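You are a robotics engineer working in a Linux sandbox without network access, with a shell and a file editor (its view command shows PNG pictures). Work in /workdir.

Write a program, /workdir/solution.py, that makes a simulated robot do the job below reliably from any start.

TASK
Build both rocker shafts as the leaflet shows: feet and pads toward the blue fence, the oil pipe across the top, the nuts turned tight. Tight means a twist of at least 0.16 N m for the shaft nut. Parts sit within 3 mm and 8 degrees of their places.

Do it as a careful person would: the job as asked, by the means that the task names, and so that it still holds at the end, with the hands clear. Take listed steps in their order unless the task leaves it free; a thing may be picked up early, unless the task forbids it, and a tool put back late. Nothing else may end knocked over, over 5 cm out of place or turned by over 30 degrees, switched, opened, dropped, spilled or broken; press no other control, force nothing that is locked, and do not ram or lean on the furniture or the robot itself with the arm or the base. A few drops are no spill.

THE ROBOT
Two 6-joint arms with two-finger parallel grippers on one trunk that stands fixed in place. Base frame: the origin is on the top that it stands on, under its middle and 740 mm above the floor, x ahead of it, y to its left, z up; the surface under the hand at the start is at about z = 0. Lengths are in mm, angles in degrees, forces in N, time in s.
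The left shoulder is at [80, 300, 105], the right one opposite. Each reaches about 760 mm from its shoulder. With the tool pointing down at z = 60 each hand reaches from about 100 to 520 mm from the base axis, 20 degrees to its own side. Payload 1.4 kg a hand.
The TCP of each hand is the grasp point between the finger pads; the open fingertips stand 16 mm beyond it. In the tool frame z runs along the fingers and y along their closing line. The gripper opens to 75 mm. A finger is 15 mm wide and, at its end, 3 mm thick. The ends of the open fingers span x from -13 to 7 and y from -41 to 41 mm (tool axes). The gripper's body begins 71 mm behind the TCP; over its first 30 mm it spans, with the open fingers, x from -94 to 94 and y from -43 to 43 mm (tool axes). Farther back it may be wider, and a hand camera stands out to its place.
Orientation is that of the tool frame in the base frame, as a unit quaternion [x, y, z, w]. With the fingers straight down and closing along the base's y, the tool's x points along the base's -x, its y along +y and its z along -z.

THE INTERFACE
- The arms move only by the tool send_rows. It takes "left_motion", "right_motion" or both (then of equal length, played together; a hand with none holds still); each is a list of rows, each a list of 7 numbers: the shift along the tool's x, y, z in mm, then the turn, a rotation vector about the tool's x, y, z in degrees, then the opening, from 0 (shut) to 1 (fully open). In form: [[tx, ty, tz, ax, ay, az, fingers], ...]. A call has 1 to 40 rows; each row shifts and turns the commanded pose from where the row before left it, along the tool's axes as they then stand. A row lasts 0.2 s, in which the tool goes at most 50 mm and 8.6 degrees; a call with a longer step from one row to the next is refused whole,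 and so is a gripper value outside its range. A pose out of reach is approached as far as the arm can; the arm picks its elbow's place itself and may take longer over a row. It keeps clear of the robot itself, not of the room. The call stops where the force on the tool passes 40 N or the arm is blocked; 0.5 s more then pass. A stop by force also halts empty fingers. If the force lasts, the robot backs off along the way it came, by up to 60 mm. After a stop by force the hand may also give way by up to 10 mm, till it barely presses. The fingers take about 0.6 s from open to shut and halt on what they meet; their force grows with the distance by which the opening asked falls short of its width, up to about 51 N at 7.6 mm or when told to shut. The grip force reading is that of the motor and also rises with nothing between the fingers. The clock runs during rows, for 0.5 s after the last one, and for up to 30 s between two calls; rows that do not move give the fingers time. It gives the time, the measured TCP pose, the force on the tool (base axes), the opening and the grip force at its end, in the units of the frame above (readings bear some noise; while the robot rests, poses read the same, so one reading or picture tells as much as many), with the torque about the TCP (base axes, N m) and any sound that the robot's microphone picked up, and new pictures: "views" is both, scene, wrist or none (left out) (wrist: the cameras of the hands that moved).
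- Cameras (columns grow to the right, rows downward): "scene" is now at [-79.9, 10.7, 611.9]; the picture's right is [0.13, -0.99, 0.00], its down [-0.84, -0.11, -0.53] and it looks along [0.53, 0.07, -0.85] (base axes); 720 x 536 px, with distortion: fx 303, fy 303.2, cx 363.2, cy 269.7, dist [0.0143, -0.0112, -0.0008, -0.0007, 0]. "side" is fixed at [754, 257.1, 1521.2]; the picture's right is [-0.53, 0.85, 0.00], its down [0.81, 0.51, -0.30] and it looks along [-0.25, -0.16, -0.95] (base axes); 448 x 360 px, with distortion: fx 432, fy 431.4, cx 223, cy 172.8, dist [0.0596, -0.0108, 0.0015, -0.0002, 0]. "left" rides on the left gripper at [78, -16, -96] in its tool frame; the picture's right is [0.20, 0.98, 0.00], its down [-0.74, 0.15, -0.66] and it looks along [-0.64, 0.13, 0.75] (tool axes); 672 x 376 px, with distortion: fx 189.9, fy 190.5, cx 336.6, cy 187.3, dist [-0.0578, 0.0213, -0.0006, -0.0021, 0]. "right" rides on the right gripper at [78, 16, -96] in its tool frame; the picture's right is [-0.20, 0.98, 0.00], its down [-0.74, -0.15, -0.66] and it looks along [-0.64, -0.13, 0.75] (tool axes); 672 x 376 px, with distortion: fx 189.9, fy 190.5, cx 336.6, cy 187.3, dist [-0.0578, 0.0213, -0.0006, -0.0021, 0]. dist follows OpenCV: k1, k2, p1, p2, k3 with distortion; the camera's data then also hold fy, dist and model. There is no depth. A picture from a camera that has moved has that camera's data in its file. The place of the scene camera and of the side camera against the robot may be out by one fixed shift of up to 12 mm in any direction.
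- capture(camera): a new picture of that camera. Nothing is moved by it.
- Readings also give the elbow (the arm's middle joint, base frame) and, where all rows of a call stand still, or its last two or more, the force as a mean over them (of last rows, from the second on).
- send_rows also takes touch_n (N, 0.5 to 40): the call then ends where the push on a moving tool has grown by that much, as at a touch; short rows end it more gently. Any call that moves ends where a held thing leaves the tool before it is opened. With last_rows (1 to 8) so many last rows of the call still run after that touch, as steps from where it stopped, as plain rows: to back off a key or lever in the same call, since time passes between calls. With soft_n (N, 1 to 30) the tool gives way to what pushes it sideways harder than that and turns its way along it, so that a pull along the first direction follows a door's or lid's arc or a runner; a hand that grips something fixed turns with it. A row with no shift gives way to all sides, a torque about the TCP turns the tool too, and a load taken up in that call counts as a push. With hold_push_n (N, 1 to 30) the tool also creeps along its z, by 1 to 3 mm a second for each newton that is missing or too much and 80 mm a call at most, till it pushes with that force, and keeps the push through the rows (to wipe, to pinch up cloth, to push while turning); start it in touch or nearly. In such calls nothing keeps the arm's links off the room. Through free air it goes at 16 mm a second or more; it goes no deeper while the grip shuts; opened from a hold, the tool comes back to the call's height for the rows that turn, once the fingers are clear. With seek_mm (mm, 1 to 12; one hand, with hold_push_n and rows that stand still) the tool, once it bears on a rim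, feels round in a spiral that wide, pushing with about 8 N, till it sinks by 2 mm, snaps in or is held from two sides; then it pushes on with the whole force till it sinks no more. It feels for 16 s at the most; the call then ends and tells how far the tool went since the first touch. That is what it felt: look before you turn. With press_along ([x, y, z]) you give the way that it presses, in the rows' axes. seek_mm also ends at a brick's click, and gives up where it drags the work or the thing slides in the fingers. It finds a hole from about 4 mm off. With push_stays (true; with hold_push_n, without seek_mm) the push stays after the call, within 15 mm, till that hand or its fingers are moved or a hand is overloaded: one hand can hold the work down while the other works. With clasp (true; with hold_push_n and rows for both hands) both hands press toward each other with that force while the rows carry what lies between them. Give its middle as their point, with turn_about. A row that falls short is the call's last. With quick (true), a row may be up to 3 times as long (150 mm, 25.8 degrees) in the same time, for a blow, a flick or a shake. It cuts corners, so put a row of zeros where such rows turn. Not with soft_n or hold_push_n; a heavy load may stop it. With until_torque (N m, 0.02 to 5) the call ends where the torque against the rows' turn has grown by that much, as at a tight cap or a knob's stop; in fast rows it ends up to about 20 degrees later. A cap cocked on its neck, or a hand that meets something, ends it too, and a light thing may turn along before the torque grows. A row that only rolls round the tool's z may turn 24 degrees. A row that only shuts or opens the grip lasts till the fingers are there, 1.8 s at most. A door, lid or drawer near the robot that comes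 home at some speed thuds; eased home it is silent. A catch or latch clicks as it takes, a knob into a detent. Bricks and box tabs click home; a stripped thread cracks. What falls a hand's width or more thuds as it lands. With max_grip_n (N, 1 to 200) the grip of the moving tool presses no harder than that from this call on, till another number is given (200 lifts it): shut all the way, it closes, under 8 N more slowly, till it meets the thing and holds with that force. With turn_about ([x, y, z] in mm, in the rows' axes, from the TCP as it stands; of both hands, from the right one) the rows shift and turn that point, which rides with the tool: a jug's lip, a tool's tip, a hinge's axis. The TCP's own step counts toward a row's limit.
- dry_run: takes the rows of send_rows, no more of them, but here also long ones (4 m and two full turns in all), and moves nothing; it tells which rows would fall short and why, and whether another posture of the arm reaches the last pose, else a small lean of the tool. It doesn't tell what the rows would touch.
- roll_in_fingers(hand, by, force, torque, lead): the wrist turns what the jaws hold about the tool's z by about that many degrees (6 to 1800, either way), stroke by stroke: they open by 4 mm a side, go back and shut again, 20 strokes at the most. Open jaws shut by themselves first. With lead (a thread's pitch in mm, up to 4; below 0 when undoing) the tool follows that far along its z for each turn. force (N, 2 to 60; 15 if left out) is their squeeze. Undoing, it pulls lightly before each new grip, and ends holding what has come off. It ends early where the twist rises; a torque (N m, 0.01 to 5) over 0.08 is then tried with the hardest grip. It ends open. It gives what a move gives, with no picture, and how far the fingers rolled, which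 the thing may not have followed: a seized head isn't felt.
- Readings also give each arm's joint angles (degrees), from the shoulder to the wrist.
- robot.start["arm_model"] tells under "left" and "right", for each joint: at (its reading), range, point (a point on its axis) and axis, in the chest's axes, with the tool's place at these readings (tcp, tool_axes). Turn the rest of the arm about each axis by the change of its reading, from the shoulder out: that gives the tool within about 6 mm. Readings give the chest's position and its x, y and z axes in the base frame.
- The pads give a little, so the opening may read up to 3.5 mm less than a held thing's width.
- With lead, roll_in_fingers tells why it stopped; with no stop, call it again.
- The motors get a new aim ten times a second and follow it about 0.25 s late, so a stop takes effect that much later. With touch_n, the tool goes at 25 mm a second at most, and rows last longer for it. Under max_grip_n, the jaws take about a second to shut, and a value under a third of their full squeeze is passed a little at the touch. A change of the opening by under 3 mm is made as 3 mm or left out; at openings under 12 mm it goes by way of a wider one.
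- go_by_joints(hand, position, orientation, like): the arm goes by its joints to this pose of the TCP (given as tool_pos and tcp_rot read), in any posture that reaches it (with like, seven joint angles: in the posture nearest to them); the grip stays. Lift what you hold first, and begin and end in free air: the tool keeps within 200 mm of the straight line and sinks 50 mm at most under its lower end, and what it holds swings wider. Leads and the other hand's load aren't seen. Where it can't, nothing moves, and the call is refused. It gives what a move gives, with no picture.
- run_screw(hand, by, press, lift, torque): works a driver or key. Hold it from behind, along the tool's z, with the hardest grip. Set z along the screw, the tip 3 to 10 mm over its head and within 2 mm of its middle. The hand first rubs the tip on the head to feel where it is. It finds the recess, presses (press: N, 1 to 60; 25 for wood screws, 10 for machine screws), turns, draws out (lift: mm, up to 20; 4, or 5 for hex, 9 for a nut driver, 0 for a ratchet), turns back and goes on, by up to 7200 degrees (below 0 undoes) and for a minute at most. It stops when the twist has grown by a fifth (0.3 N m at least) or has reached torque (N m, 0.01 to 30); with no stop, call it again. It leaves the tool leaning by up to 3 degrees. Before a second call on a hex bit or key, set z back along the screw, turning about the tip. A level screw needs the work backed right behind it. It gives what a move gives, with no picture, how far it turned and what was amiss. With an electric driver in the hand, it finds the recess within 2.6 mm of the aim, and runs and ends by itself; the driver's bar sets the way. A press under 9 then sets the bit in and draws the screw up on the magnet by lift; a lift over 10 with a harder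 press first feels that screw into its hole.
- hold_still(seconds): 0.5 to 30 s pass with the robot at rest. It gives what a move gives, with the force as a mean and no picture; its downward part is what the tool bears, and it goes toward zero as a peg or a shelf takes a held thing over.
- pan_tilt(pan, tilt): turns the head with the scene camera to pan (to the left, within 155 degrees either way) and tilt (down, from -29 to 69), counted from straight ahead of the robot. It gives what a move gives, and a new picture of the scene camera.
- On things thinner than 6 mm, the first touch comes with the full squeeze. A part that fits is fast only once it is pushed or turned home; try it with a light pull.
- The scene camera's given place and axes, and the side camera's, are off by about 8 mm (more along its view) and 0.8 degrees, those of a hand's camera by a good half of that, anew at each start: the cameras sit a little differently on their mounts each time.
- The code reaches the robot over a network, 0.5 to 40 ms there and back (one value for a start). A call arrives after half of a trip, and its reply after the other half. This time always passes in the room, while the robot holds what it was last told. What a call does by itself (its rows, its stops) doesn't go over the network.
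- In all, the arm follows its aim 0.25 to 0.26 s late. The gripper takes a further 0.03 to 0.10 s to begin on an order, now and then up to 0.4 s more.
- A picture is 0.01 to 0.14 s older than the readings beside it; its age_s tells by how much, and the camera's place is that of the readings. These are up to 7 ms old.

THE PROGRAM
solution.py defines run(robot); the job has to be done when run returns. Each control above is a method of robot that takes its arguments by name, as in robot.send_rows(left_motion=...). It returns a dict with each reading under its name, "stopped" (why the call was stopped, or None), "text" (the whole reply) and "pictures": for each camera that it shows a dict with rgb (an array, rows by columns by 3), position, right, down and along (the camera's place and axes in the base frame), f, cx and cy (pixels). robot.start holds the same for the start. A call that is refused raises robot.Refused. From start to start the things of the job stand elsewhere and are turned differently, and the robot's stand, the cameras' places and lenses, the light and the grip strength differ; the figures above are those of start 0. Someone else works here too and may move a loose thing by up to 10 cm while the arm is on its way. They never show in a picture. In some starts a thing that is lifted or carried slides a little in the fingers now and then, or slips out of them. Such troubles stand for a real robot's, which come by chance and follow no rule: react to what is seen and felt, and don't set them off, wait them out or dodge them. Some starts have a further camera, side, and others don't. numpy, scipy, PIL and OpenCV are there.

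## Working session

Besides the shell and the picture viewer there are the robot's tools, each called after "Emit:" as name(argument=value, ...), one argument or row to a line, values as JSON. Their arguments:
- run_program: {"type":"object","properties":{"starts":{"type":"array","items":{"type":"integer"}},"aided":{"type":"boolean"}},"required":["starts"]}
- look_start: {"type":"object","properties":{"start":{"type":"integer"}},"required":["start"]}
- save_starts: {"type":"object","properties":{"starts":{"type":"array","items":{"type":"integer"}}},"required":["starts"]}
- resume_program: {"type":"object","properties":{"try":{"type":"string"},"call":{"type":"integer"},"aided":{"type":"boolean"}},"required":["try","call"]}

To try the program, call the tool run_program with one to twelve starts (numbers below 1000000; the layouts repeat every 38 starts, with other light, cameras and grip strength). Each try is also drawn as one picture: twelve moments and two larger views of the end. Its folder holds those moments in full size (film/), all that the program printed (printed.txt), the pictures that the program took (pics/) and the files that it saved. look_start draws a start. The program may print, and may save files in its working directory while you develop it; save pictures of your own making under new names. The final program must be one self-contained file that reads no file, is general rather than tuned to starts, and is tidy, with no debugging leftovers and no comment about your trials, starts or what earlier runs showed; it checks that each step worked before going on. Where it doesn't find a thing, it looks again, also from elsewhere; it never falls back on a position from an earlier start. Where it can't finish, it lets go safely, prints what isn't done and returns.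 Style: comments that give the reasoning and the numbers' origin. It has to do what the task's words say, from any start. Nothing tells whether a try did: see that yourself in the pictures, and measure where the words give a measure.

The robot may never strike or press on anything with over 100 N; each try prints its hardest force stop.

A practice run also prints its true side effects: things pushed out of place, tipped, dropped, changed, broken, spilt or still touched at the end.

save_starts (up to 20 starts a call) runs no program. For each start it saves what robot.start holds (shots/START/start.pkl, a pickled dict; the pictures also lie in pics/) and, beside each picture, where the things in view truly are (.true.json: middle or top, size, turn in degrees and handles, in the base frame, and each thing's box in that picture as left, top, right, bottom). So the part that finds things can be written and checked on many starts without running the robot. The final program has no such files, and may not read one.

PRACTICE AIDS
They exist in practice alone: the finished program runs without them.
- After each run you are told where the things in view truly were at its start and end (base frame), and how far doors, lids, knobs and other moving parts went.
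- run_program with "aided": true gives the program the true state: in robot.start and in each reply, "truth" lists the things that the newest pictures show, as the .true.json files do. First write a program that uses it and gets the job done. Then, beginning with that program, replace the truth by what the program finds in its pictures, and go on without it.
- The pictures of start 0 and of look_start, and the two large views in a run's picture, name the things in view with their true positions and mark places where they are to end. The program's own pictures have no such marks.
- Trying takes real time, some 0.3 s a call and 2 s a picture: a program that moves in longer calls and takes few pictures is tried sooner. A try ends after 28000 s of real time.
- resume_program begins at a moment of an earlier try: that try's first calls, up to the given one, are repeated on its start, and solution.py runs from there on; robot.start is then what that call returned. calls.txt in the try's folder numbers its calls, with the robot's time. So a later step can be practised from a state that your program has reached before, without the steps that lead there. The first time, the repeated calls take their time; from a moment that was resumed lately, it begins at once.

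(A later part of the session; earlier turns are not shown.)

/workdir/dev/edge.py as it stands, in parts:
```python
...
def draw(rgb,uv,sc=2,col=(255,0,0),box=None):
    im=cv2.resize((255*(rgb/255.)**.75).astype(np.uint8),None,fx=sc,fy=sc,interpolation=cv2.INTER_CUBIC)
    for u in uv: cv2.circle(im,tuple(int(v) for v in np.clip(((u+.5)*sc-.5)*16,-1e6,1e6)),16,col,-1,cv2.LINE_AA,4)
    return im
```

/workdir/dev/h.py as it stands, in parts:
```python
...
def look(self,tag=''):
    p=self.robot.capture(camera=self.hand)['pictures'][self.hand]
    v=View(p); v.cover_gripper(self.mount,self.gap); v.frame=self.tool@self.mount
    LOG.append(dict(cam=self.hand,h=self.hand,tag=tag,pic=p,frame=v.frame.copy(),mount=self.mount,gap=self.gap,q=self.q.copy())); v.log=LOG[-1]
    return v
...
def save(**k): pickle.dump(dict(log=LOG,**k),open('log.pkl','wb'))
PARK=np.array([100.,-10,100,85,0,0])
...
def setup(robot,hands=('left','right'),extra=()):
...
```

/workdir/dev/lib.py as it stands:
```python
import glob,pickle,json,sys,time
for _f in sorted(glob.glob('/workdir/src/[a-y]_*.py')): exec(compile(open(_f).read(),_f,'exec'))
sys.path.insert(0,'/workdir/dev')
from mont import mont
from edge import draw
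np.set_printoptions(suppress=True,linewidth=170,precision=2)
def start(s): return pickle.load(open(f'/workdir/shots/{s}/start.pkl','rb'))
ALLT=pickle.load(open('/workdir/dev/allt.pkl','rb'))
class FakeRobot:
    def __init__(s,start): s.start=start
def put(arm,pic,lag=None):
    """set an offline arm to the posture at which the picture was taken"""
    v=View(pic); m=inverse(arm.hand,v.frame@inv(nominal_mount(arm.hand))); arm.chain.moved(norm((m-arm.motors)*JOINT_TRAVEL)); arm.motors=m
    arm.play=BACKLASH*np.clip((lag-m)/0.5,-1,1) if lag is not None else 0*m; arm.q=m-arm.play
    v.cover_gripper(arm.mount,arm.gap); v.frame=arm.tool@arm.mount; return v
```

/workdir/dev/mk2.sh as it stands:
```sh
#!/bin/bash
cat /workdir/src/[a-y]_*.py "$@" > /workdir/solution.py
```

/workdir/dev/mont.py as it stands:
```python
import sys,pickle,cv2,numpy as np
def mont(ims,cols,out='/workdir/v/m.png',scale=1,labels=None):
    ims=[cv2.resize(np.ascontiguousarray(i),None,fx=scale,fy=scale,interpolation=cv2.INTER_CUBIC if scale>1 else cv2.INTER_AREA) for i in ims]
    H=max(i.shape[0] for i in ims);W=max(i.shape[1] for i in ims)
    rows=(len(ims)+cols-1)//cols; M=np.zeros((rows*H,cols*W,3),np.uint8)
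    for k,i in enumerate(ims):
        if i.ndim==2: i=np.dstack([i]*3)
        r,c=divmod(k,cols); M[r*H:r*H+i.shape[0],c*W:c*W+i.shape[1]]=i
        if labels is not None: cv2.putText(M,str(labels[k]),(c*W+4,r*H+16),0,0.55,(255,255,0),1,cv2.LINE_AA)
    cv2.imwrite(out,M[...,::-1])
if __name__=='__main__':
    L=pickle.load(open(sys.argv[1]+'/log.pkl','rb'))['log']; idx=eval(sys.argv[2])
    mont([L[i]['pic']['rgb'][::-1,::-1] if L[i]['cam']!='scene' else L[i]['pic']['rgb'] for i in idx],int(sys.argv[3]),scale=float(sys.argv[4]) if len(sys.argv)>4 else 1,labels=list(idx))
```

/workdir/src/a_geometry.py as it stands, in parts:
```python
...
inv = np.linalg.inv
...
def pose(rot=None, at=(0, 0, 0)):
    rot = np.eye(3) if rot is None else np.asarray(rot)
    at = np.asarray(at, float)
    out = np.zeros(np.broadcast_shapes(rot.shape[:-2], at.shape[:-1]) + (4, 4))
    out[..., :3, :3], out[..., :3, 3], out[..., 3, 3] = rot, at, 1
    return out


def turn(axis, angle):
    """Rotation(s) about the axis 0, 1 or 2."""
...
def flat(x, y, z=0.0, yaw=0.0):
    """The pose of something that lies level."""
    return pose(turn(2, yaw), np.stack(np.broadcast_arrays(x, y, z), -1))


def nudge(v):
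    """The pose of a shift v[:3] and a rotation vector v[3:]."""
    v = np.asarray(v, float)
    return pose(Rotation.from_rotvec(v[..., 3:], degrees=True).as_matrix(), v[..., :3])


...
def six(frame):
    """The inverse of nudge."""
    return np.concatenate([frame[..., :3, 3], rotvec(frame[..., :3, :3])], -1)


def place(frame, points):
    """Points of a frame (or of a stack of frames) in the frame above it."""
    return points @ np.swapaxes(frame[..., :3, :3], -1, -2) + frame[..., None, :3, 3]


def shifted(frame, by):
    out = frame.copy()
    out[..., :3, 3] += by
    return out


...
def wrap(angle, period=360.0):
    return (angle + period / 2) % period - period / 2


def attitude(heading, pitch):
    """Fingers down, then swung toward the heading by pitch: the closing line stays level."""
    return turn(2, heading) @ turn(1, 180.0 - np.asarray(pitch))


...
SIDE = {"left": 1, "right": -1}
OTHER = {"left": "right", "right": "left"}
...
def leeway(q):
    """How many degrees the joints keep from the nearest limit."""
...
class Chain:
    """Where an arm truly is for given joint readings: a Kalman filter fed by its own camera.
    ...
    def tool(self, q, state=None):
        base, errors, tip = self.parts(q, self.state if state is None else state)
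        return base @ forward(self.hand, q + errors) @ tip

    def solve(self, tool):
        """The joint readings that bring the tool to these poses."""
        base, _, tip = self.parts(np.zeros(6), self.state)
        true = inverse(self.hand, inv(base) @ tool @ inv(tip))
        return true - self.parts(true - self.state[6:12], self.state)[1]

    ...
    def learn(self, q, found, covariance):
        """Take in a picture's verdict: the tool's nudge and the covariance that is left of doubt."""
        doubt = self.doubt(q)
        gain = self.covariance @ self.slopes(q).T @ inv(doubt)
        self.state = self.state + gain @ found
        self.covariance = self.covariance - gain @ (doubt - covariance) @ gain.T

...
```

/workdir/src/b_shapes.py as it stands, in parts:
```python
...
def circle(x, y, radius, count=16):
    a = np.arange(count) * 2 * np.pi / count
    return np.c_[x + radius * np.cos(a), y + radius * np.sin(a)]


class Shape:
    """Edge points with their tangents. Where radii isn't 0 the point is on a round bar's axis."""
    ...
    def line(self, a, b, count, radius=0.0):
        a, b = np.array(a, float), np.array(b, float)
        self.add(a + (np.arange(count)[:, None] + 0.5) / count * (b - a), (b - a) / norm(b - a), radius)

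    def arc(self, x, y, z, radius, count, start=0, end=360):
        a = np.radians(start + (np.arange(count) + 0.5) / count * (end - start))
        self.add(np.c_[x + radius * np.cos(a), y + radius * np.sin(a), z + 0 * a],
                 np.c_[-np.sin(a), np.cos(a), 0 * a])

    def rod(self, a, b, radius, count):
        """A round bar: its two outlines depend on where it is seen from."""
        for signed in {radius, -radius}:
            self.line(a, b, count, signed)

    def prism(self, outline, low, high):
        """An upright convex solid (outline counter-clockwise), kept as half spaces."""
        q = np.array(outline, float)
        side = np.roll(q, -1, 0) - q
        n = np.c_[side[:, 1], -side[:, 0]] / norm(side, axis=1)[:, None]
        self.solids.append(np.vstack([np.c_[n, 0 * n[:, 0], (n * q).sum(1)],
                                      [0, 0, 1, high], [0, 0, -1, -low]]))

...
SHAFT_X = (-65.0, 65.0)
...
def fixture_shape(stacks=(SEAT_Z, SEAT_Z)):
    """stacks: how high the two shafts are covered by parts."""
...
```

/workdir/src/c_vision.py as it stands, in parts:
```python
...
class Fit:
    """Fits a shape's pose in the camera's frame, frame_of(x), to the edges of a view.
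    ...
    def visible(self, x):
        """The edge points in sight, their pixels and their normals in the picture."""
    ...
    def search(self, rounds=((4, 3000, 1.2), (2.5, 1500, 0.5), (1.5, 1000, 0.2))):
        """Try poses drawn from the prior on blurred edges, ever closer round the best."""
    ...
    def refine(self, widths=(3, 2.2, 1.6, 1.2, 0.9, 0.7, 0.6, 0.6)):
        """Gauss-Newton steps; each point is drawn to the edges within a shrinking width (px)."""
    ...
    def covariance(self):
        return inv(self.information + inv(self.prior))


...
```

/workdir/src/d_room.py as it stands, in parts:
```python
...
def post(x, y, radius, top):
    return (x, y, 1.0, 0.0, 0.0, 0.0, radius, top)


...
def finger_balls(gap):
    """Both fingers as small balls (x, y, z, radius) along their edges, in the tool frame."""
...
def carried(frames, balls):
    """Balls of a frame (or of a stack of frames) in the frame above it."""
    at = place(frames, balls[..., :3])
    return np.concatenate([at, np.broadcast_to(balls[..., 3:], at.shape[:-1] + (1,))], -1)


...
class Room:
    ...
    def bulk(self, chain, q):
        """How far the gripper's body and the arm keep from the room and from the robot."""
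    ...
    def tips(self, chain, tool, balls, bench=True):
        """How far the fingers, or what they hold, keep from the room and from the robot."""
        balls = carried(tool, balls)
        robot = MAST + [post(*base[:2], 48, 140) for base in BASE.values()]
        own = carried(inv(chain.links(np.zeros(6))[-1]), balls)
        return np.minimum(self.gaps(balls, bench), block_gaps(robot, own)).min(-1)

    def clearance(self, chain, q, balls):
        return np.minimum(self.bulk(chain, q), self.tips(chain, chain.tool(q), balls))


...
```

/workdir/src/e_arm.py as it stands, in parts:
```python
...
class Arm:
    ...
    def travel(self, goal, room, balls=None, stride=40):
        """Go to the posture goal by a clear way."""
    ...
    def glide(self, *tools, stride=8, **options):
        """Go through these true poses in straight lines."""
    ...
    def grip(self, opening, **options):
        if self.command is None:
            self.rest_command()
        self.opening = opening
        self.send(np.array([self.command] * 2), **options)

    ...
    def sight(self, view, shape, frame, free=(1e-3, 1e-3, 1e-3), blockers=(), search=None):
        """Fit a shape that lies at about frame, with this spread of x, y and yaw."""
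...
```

View /workdir/v/m.png

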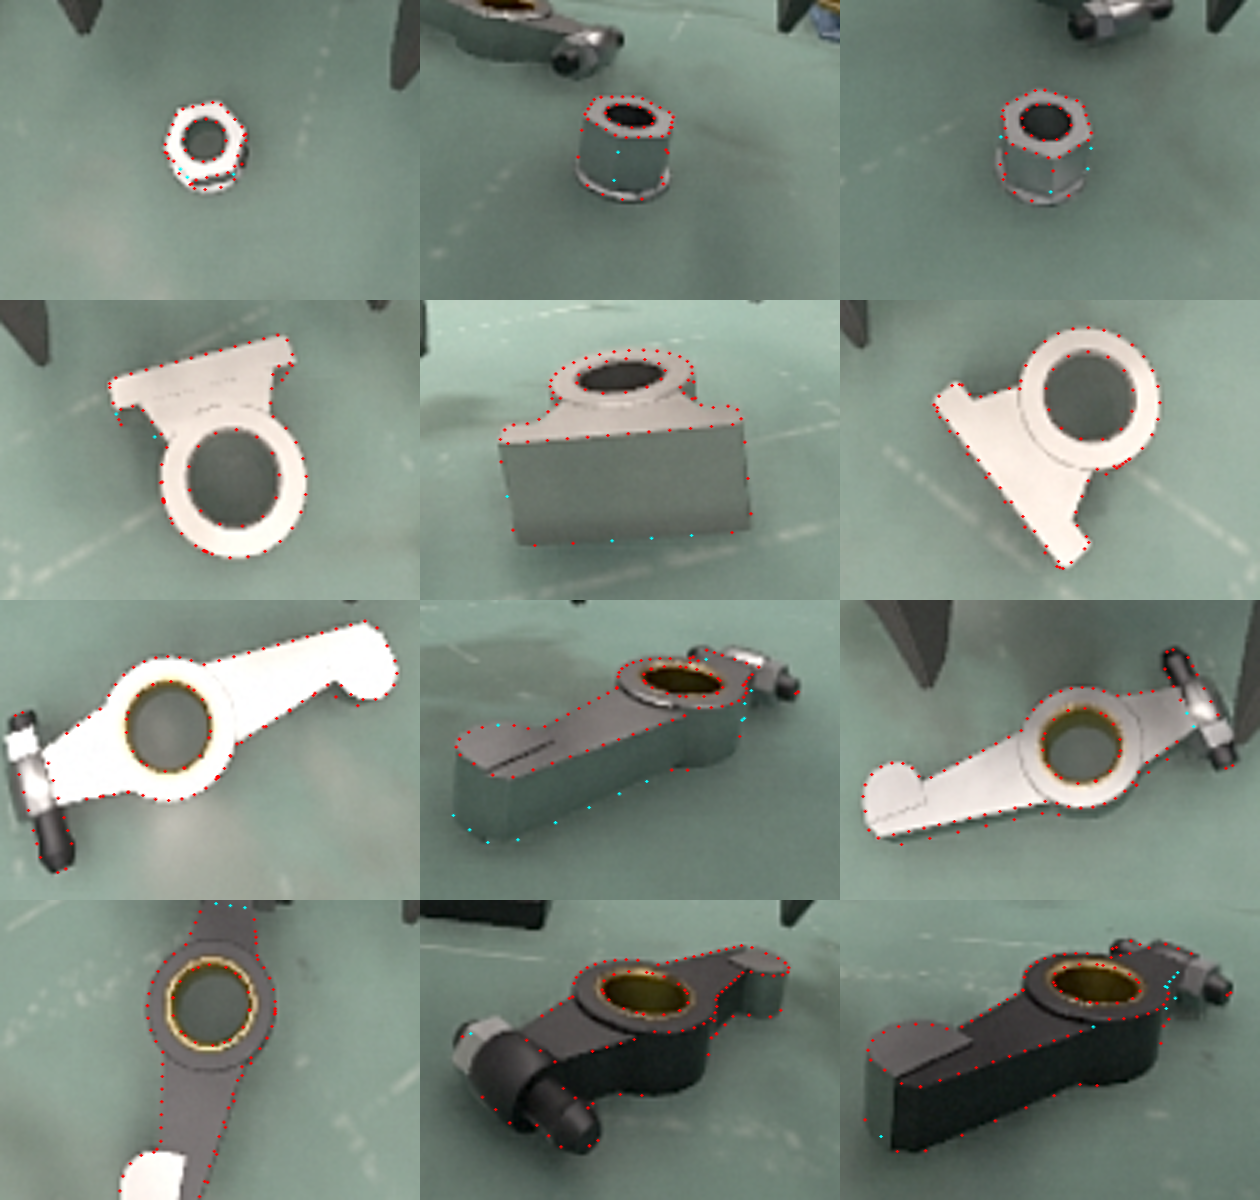

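```bash
cd /workdir; cat > src/bb_parts.py <<'E'


# ----------------------------------------------------------------------------
# The parts, measured from hand camera pictures. A part's origin is the middle of its bore's lower
# end (the pipe's: midway between its eyes), and in its place it has the fixture's axes.
# ----------------------------------------------------------------------------
class Kind:
    """period: the turn after which it looks the same (0 for round parts).

    discs (x, y, radius, top) cover it from above. A grip is (x, y, heading, play, width): the
    fingers close across the heading, which may be off by play before they touch the part elsewhere.
    """

    def __init__(self, name, height, period, discs, grips):
        self.name, self.height, self.period, self.grips = name, height, period, grips
        self.discs, self.shape = np.array(discs, float), Shape()
        self.balls = np.array([(x + u, y + v, z, 4.0) for x, y, radius, top in self.discs
                               for u, v in circle(0, 0, radius - 4, 8 if radius > 9 else 1 + 3 * (radius > 5))
                               for z in {min(4, top / 2), max(top - 4, top / 2)}])

    def blocks(self, frame):
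        return [post(*place(frame, np.array([[x, y, 0]]))[0, :2], radius, frame[2, 3] + top)
                for x, y, radius, top in self.discs]

    def ring(self, x, outer, bore, low, high, arcs=((0, 360),)):
        for start, end in arcs:
            self.shape.arc(x, 0, high, outer, (end - start) // 15, start, end)
            self.shape.arc(x, 0, low, outer, (end - start) // 24, start, end)
        self.shape.arc(x, 0, high, bore, 16)
        self.shape.rod((x, 0, low), (x, 0, high), outer + 0.25, int((high - low) / 4) + 1)
        self.shape.prism(circle(x, 0, outer, 24), low, high)

    def wall(self, a, b, low, high, count):
        self.shape.line((*a, high), (*b, high), count)
        self.shape.line((*a, low), (*b, low), (count + 1) // 2)


def make_round(name, outer, height):
    kind = Kind(name, height, 0, [(0, 0, outer, height)], [(0, 0, 0, 180, 2 * outer)])
    kind.ring(0, outer - 0.15, 10.3, 0.3, height - 0.3)
    return kind


def make_pedestal():
    kind = Kind("pedestal", 22, 360,
                [(0, 0, 17, 22), (-9, 20, 9, 22), (9, 20, 9, 22), (0, 20, 9, 22),
                 (-19, 25.4, 4, 22), (19, 25.4, 4, 22)],
                [(0, 0, 90, 18, 34), (0, 0, 270, 12, 34), (0, 6, 0, 0, 46.4), (0, 6, 180, 0, 46.4)])
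    kind.ring(0, 16.75, 10.45, 0.2, 21.9, ((135, 405),))
    kind.shape.prism([(-22.9, 21.7), (22.9, 21.7), (22.9, 29.4), (-22.9, 29.4)], 0, 21.9)
    kind.shape.prism([(-12.9, 12), (12.9, 12), (17.1, 21.7), (-17.1, 21.7)], 0, 21.9)
    kind.wall((-22.9, 29.4), (22.9, 29.4), 0, 21.9, 12)
    for s in (-1, 1):
        outline = [(s * 12.9, 12), (s * 17.1, 21.7), (s * 22.9, 21.7), (s * 22.9, 29.4)]
        for a, b in zip(outline, outline[1:]):
            kind.wall(a, b, 0, 21.9, 2)
        for corner in outline[2:]:
            kind.shape.line((*corner, 0), (*corner, 21.9), 3)
    return kind


def make_rocker(name, length):
    pad = 8 - length
    kind = Kind(name, 16, 360,
                [(0, 0, 17, 16), (-22, 0, 9.5, 15), (-34, 0, 8, 15), (pad, 5.5, 9.5, 15), (22, 0, 9, 15),
                 (36, 0, 8, 16), (36, -12, 7, 15), (36, 15, 5, 13)],
                [(0, 0, 0, 25, 34), (0, 0, 180, 25, 34)])
    kind.ring(0, 16.7, 10.3, 0.3, 15.7, ((42, 138), (222, 318)))
    shape = kind.shape
    shape.prism([(-length, -3.6), (-12, -10.5), (-12, 10.5), (-length, 3.6)], 1.5, 14.2)
    shape.prism([(12, -10.7), (29, -6.8), (29, 6.8), (12, 10.7)], 1.5, 14.2)
    shape.prism(circle(pad, 6.2, 7.9), 1.5, 14.2)
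    kind.wall((-length, -3.6), (-13, -10.4), 1.5, 14.2, 12)
    kind.wall((-13, 10.4), (pad + 9, 6.2), 1.5, 14.2, 8)
    kind.wall((-length, -3.6), (-length, 6.2), 1.5, 14.2, 2)
    shape.arc(pad, 6.2, 14.2, 7.9, 8, 0, 180)
    shape.line((-length, -3.6, 1.5), (-length, -3.6, 14.2), 3)
    for s in (-1, 1):
        kind.wall((13, s * 10.5), (26, s * 7.4), 1.5, 14.2, 4)
    shape.rod((36, -5, 8), (36, 6, 8), 6.8, 3)      # the adjuster's boss, and its screw
    shape.rod((36, 8, 8), (36, 17, 8), 3.9, 3)
    for y in (-18, 20.3):
        shape.line((34, y, 8), (38, y, 8), 2)
    return kind


def make_pipe():
    kind = Kind("pipe", 8, 180,
                [(s * x, 0, r, top) for s in (-1, 1) for x, r, top in (
                    (65, 14, 8), (47, 5, 8), (38, 5, 9), (29, 5, 17), (20, 5, 24), (12, 5, 24), (4, 5, 24))],
                [(0, 0, 0, 0, 8), (0, 0, 180, 0, 8)])
    kind.shape.rod((-19, 0, 19.5), (19, 0, 19.5), 4, 10)
    for s in (-1, 1):
        kind.ring(s * 65, 13.6, 6.65, 0.3, 7.7)
        kind.shape.rod((s * 50, 0, 4), (s * 37, 0, 4), 4, 3)
        kind.shape.rod((s * 33, 0, 6.2), (s * 23, 0, 17.3), 4, 3)
    return kind


def make_nut():
    kind = Kind("nut", 15, 60, [(0, 0, 11.5, 15)], [(0, 0, heading, 0, 19) for heading in range(0, 360, 60)])
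    corners = circle(0, 0, 10.9, 6)
    kind.shape.prism(corners, 0, 15)
    kind.shape.arc(0, 0, 15, 5.55, 12)
    kind.shape.arc(0, 0, 0.6, 11.2, 14)             # the flange
    for a, b in zip(corners, np.roll(corners, 1, 0)):
        kind.shape.line((*a, 15), (*b, 15), 4)
        kind.shape.line((*a, 2), (*a, 15), 2)
    return kind


PEDESTAL, PIPE, NUT = make_pedestal(), make_pipe(), make_nut()
INLET, EXHAUST = make_rocker("inlet rocker", 59.6), make_rocker("exhaust rocker", 51.6)
WASHER, SLEEVE = make_round("washer", 16, 4), make_round("sleeve", 14, 24)
KINDS = (PEDESTAL, INLET, EXHAUST, WASHER, SLEEVE, PIPE, NUT)
RACK_Z = 12.0       # the washers lie on the ridges of a rack
E
cat > dev/t5.py <<'E'
from lib import *
print([(k.name,len(k.balls),len(k.shape.points)) for k in KINDS])
F=flat(355,43,0,-90); 
for h in SIDE:
  c=Chain(h)
  for x in SHAFT_X:
    print(h,x)
    for pitch in (20,25,30,35,40,45):
        hd=np.arange(-30,211,5.); ok=np.ones(len(hd),bool)
        for z in (205,130): ok&=leeway(c.solve(F@pose(attitude(hd,pitch),(x,0,z))))>2
        print('  ',pitch,(hd[ok].min(),hd[ok].max()) if ok.any() else None,end='')
    print()
E
python3 dev/t5.py
```

```text
Traceback (most recent call last):
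  File "/workdir/dev/t5.py", line 2, in <module>
    print([(k.name,len(k.balls),len(k.shape.points)) for k in KINDS])
                                                              ^^^^^
NameError: name 'KINDS' is not defined
```

```bash
cd /workdir; cd src; mv e_arm.py f_arm.py; mv d_room.py e_room.py; mv c_vision.py d_vision.py; mv bb_parts.py c_parts.py; cd ..; python3 dev/t5.py
```

```text
[('pedestal', 44, 105), ('inlet rocker', 82, 116), ('exhaust rocker', 82, 116), ('washer', 8, 57), ('sleeve', 16, 67), ('pipe', 38, 162), ('nut', 16, 62)]
left -65.0
   20 (np.float64(5.0), np.float64(110.0))   25 (np.float64(-5.0), np.float64(115.0))   30 (np.float64(-5.0), np.float64(120.0))   35 (np.float64(-10.0), np.float64(125.0))   40 (np.float64(-10.0), np.float64(125.0))   45 (np.float64(-10.0), np.float64(125.0))
left 65.0
   20 None   25 (np.float64(5.0), np.float64(80.0))   30 (np.float64(-5.0), np.float64(90.0))   35 (np.float64(-15.0), np.float64(100.0))   40 (np.float64(-20.0), np.float64(105.0))   45 (np.float64(-20.0), np.float64(105.0))
right -65.0
   20 None   25 None   30 None   35 (np.float64(115.0), np.float64(170.0))   40 (np.float64(100.0), np.float64(185.0))   45 (np.float64(95.0), np.float64(195.0))
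right 65.0
   20 (np.float64(100.0), np.float64(165.0))   25 (np.float64(85.0), np.float64(185.0))   30 (np.float64(75.0), np.float64(190.0))   35 (np.float64(70.0), np.float64(195.0))   40 (np.float64(70.0), np.float64(195.0))   45 (np.float64(65.0), np.float64(200.0))
```

```bash
cd /workdir; cat > dev/e7.py <<'E'
TOE={PEDESTAL:5,INLET:3,EXHAUST:3,WASHER:-5,SLEEVE:6,PIPE:9,NUT:4}
def holds(kind):
    out=[];w=[]
    for x,y,heading,play,width in kind.grips:
        for dh in (np.arange(-180,180,15.) if play==180 else np.linspace(-play,play,5) if play else [0]):
            for pitch in (20,25,30,35,40,45):
                R=attitude(heading+dh,pitch); corner=np.array([x,y,TOE[kind]])-(8-0.22*pitch)*turn(2,heading+dh)[:,0]
                out.append(pose(R,corner-R@(5.7,0,16))); w.append((width,heading+dh,pitch))
    return np.array(out),np.array(w)
def in_hand(arm,kind,hold,tag='held',v=None):
    v=v or arm.look(tag); C=inv(hold@arm.mount); mid=pose(at=(0,0,kind.height/2))
    f=Fit(v,kind.shape,lambda x:C@mid@nudge(x)@inv(mid),[3,3,3,3,3,3.]).search(((3,1500,1),(1.5,1000,0.4))).refine()
    v.log['px']=f.visible(f.x)[1]
    print('  in hand',f.x,'sup',round(f.support,2),'sd',np.sqrt(np.diag(f.covariance())))
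    return inv(arm.mount@f.frame_of(f.x))
def pick(arm,kind,P,hold,width,room,bare):
    arm.travel(arm.chain.solve(shifted(P@hold,(0,0,45))),room); arm.grip(min(75,width+22))
    v=arm.look('hover'); f=arm.sight(v,kind.shape,P,(6,6,20 if kind is NUT else 4),search=((3,3000,1.2),(1.5,1500,0.4))); P=arm.learn(f); v.log['px']=f.visible(f.x)[1]
    print(kind.name,'hover',f.x,round(f.support,2))
    arm.glide(shifted(P@hold,(0,0,20)),P@hold)
    v=arm.look('grasp'); f=arm.sight(v,kind.shape,P,(1.5,1.5,2),search=((1.5,1000,1),)); P=arm.learn(f); v.log['px']=f.visible(f.x)[1]
    print('  grasp',f.x,round(f.support,2),'off',six(inv(P@hold)@arm.tool))
    hold=inv(P)@arm.tool; arm.grip(0); print('  gap',arm.gap)
    arm.glide(shifted(arm.tool,(0,0,45))); return in_hand(arm,kind,hold)
def choose(arm,kind,P,F,x,bare):
    H,w=holds(kind); best=None
    yaws=np.arange(0,360,15.) if kind.period==0 else np.arange(0,360,kind.period)
    q=arm.chain.solve(P@H); a=np.minimum(leeway(q),leeway(arm.chain.solve(shifted(P@H,(0,0,45)))))
    for i in np.flatnonzero(a>3):
        if bare.clearance(arm.chain,q[i][None],finger_balls(w[i,0]+22))[0]<1.5: continue
        for yaw in yaws:
            if kind.period==0 and abs(wrap(yaw+w[i,1]-(70 if arm.hand=='left' else 110)))>25: continue
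            zs=np.arange(186,30,-3.); T=F@flat(x,0,zs,yaw)@H[i]; qq=arm.chain.solve(T); m=leeway(qq).min()
            if m<2: continue
            ok=(bare.bulk(arm.chain,qq)>6)&(bare.tips(arm.chain,T,finger_balls(w[i,0]+5))>1.5); ok[-1]=False; k=np.argmin(ok)
            if k==0: continue
            sc=min(m,a[i],8)-0.2*zs[k-1]-0.1*w[i,2]
            if best is None or sc>best[0]: best=(sc,H[i],w[i],yaw,zs[k-1])
    print(kind.name,'plan',best[2:],round(best[0],1)); return best[1:]
def aim(arm,kind,hold,F,x,yaw,z,stacks,tag):
    v=arm.look(tag); hold=in_hand(arm,kind,hold,v=v); part=arm.tool@inv(hold)
    f=arm.sight(v,fixture_shape(stacks),F,blockers=[(kind.shape,inv(F)@part)],search=((2,800,1),)); arm.learn(f); v.log['px']=np.vstack([v.log['px'],f.visible(f.x)[1]])
    print('  ',tag,'fix',f.x[:6],round(f.support,2),'part off',six(inv(F@flat(x,0,z,yaw))@arm.tool@inv(hold)))
    return hold
def insert(arm,kind,hold,F,x,yaw,low,seat,stacks,room):
    at=lambda z:F@flat(x,0,z,yaw)@hold
    arm.travel(arm.chain.solve(at(186)),room,carried(inv(hold),kind.balls))
    hold=aim(arm,kind,hold,F,x,yaw,186,stacks,'above'); arm.glide(at(180),at(148))
    hold=aim(arm,kind,hold,F,x,yaw,148,stacks,'stud'); low=max(low,seat)
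    for z in (136,low):
        arm.glide(at(z),stride=4 if z>130 else 8); print('   down',z,six(inv(F@flat(x,0,z,yaw))@arm.tool@inv(hold)),arm.force)
    hold=aim(arm,kind,hold,F,x,yaw,low,stacks,'low')
    arm.grip(arm.gap+8); arm.look('released'); arm.glide(shifted(arm.tool,(0,0,190-low))); arm.grip(75); arm.look('after')
def run(robot):
    F,arms,room,bare=setup(robot,('left','right')); stacks=[34,34]
    try:
      for h,kind,P,k in (('right',PEDESTAL,flat(278,-341,0,-13),1),('right',WASHER,flat(446,-252,12,0),1),('left',EXHAUST,flat(272,248,0,47.7),1),('right',SLEEVE,flat(367,-163,0,0),1)):
        a=arms[h]; o=arms[OTHER[h]]
        if abs(o.q[0])<90: o.travel(PARK*[SIDE[o.hand],1,1,1,1,1],room)
        hold,w,yaw,low=choose(a,kind,P,F,SHAFT_X[k],bare)
        hold=pick(a,kind,P,hold,w[0],room,bare); insert(a,kind,hold,F,SHAFT_X[k],yaw,low,stacks[k],stacks,room); stacks[k]+=kind.height
    finally: save(F=F)
E
dev/mk2.sh dev/h.py dev/e7.py; cat > dev/sh.py <<'E'
# show logged pictures: sh.py run "[idx]" cols scale [crop]
from lib import *
L=pickle.load(open(sys.argv[1]+'/log.pkl','rb'))['log']
if len(sys.argv)<3: print([(i,l['tag']) for i,l in enumerate(L)]); sys.exit()
idx=eval(sys.argv[2]); sc=float(sys.argv[4]); x0,x1,y0,y1=eval(sys.argv[5]) if len(sys.argv)>5 else (0,720,0,536); ims=[]
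for i in idx:
    l=L[i]; im=l['pic']['rgb']; px=l.get('px',np.zeros((0,2)))
    if l['cam']!='scene': im=im[::-1,::-1]; px=np.array([671,375])-px
    ims.append(draw(im[y0:y1,x0:x1],px-[x0,y0],sc))
mont(ims,int(sys.argv[3]),labels=[f"{i} {L[i]['tag']}" for i in idx])
E
```

```text
(no output)
```

Emit:
run_program(
  starts=[0],
)

```text
start 0: the program ran to its end; ended at 190 s after 107 calls; force stops 0; side effects: none; picture: runs/012_start0/film.png
truly, at the start (base frame, mm): shaft pedestal middle [134.0, -130.0, 11.0], turned -16.0 degrees; thrust washer middle [450.0, -127.0, 14.0], turned -90.0 degrees; inlet rocker middle [592.0, -18.0, 8.0], turned 168.0 degrees; spacer sleeve middle [536.0, -386.0, 12.0], turned -102.0 degrees; inlet rocker middle [264.0, 412.0, 8.0], turned 99.0 degrees; thrust washer middle [450.0, -189.0, 14.0], turned -90.0 degrees; shaft pedestal middle [183.0, -224.0, 11.0], turned -79.0 degrees; shaft pedestal middle [553.0, -175.0, 11.0], turned 27.0 degrees; thrust washer middle [450.0, -251.0, 14.0], turned -90.0 degrees; exhaust rocker middle [99.0, 154.0, 8.0], turned 36.0 degrees; spacer sleeve middle [372.0, -162.0, 12.0], turned 86.0 degrees; exhaust rocker middle [279.0, 248.0, 8.0], turned 47.0 degrees; thrust washer middle [450.0, -313.0, 14.0], turned -90.0 degrees; shaft pedestal middle [282.0, -332.0, 11.0], turned -14.0 degrees; oil pipe middle [170.0, -12.0, 12.0], turned 139.0 degrees; shaft nut middle [523.0, 48.0, 8.0], turned -61.0 degrees
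truly, at the end (base frame, mm): shaft pedestal middle [134.0, -130.0, 11.0], turned -16.0 degrees; thrust washer middle [450.0, -127.0, 14.0], turned -90.0 degrees; inlet rocker middle [592.0, -18.0, 8.0], turned 168.0 degrees; spacer sleeve middle [536.0, -386.0, 12.0], turned -102.0 degrees; inlet rocker middle [264.0, 412.0, 8.0], turned 99.0 degrees; thrust washer middle [450.0, -189.0, 14.0], turned -90.0 degrees; shaft pedestal middle [183.0, -224.0, 11.0], turned -79.0 degrees; shaft pedestal middle [553.0, -175.0, 11.0], turned 27.0 degrees; thrust washer middle [360.0, -15.0, 64.0], turned -12.0 degrees; exhaust rocker middle [99.0, 154.0, 8.0], turned 36.0 degrees; spacer sleeve middle [360.0, -15.0, 94.0], turned 132.0 degrees; exhaust rocker middle [360.0, -11.0, 74.0], turned -81.0 degrees; thrust washer middle [450.0, -313.0, 14.0], turned -90.0 degrees; shaft pedestal middle [366.0, -15.0, 51.0], turned -89.0 degrees; oil pipe middle [170.0, -12.0, 12.0], turned 139.0 degrees; shaft nut middle [523.0, 48.0, 8.0], turned -61.0 degrees
2  0.01  8.12 -0.49 -0.58  0.28] [-1.5  5.2  4.8]
   down 72.0 [ 2.02 -2.87 57.65 -5.25 -4.2  -0.58] [-18.6  -4.1  24.3]
  in hand [-0.47 -1.05  6.79  2.65  1.01 -0.  ] sup 0.8 sd [2.79 2.95 0.21 0.76 1.11 3.  ]
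   low fix [-0.07  0.71 -2.05 -0.26 -0.16  0.11] 0.49 part off [ 1.31 -1.45 65.74 -2.68 -3.47 -0.39]
exhaust rocker plan (array([34., 25., 35.]), np.int64(0), np.float64(84.0)) -12.3
exhaust rocker hover [-0.19 -0.01 -0.2   0.04  0.06 -0.04 -0.76 -0.97  0.23] 0.84
  grasp [-0.4   0.13 -0.63  0.    0.04 -0.02  0.22  0.13 -0.11] 0.79 off [-1.43  0.56 -1.24 -0.38 -0.07 -0.02]
  gap 33.0
  in hand [-0.52  0.49  0.61 -0.92  0.14 -2.65] sup 0.69 sd [1.06 0.69 0.46 0.84 0.53 0.9 ]
  in hand [-0.79 -0.54  0.39 -1.35 -0.07  0.16] sup 0.65 sd [1.07 0.79 0.47 0.86 0.54 0.92]
   above fix [ 0.02 -1.   -1.63 -0.05 -0.07  0.14] 0.68 part off [-5.41 -5.51 -9.63 -3.07  1.55  0.91]
  in hand [-1.78 -0.66 -0.09 -2.    2.1   1.61] sup 0.65 sd [1.14 0.79 0.48 0.82 0.48 0.93]
   stud fix [-0.14 -0.77 -0.27 -0.01 -0.11 -0.06] 0.69 part off [-6.59 -5.08  1.91 -2.39  2.91  1.94]
   down 136 [-6.08 -4.58 13.18 -0.52 -0.02  0.3 ] [ 0.5 -0.1  8.4]
   down 84.0 [ 1.1   0.91 47.05  3.23 -3.59 -0.04] [-5.8 10.7 20.3]
  in hand [ 2.51  0.71  3.17 -7.89  2.67  1.97] sup 0.33 sd [1.74 1.37 0.55 1.25 0.7  2.16]
   low fix [ 0.62  0.38  1.54  0.1  -0.24 -0.19] 0.42 part off [ 3.46  1.03 48.92 -4.8  -1.28  1.79]
sleeve plan (array([ 28., -45.,  45.]), np.float64(135.0), np.float64(60.0)) -8.5
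sleeve hover [-0.91  0.01 -0.93  0.   -0.03 -0.    2.09 -1.66  0.  ] 0.86
  grasp [-0.38 -0.19 -0.61  0.01 -0.05 -0.01  0.77 -0.16  0.  ] 0.8 off [-0.7  -1.83 -0.45  0.37  0.1  -0.26]
  gap 26.5
  in hand [-2.15  0.45  0.75  1.33  4.98 -0.  ] sup 0.88 sd [0.86 1.08 0.23 0.93 0.98 3.  ]
  in hand [ 0.19 -0.2  -0.07  0.96 -0.82 -0.  ] sup 0.83 sd [0.9  1.17 0.17 0.97 1.02 3.  ]
   above fix [ 1.64  1.15  0.94 -0.13  0.05  0.15] 0.63 part off [ -1.48   6.44 -12.76   2.24   0.58   0.5 ]
  in hand [-0.47  1.12  0.02 -0.28  1.17 -0.  ] sup 0.84 sd [0.89 1.13 0.16 0.93 0.98 3.  ]
   stud fix [-0.47 -0.76  0.29  0.18 -0.13  0.05] 0.6 part off [-1.   -2.4  11.31 -1.41  0.01 -0.42]
   down 136 [-0.16 -1.73 22.63 -0.77 -2.49 -0.24] [-1.7  2.5  8.3]
   down 76 [ 5.27 -3.38 51.33 -1.9  -5.71 -0.8 ] [-14.7  -4.8  21.8]
  in hand [-1.49  1.1   4.56 -2.8   0.7  -0.  ] sup 0.69 sd [1.09 1.3  0.16 1.   1.08 3.  ]
   low fix [-0.4   0.5  -1.88  0.01 -0.15 -0.09] 0.52 part off [ 2.55 -1.53 57.14 -4.86 -5.04 -0.92]
```

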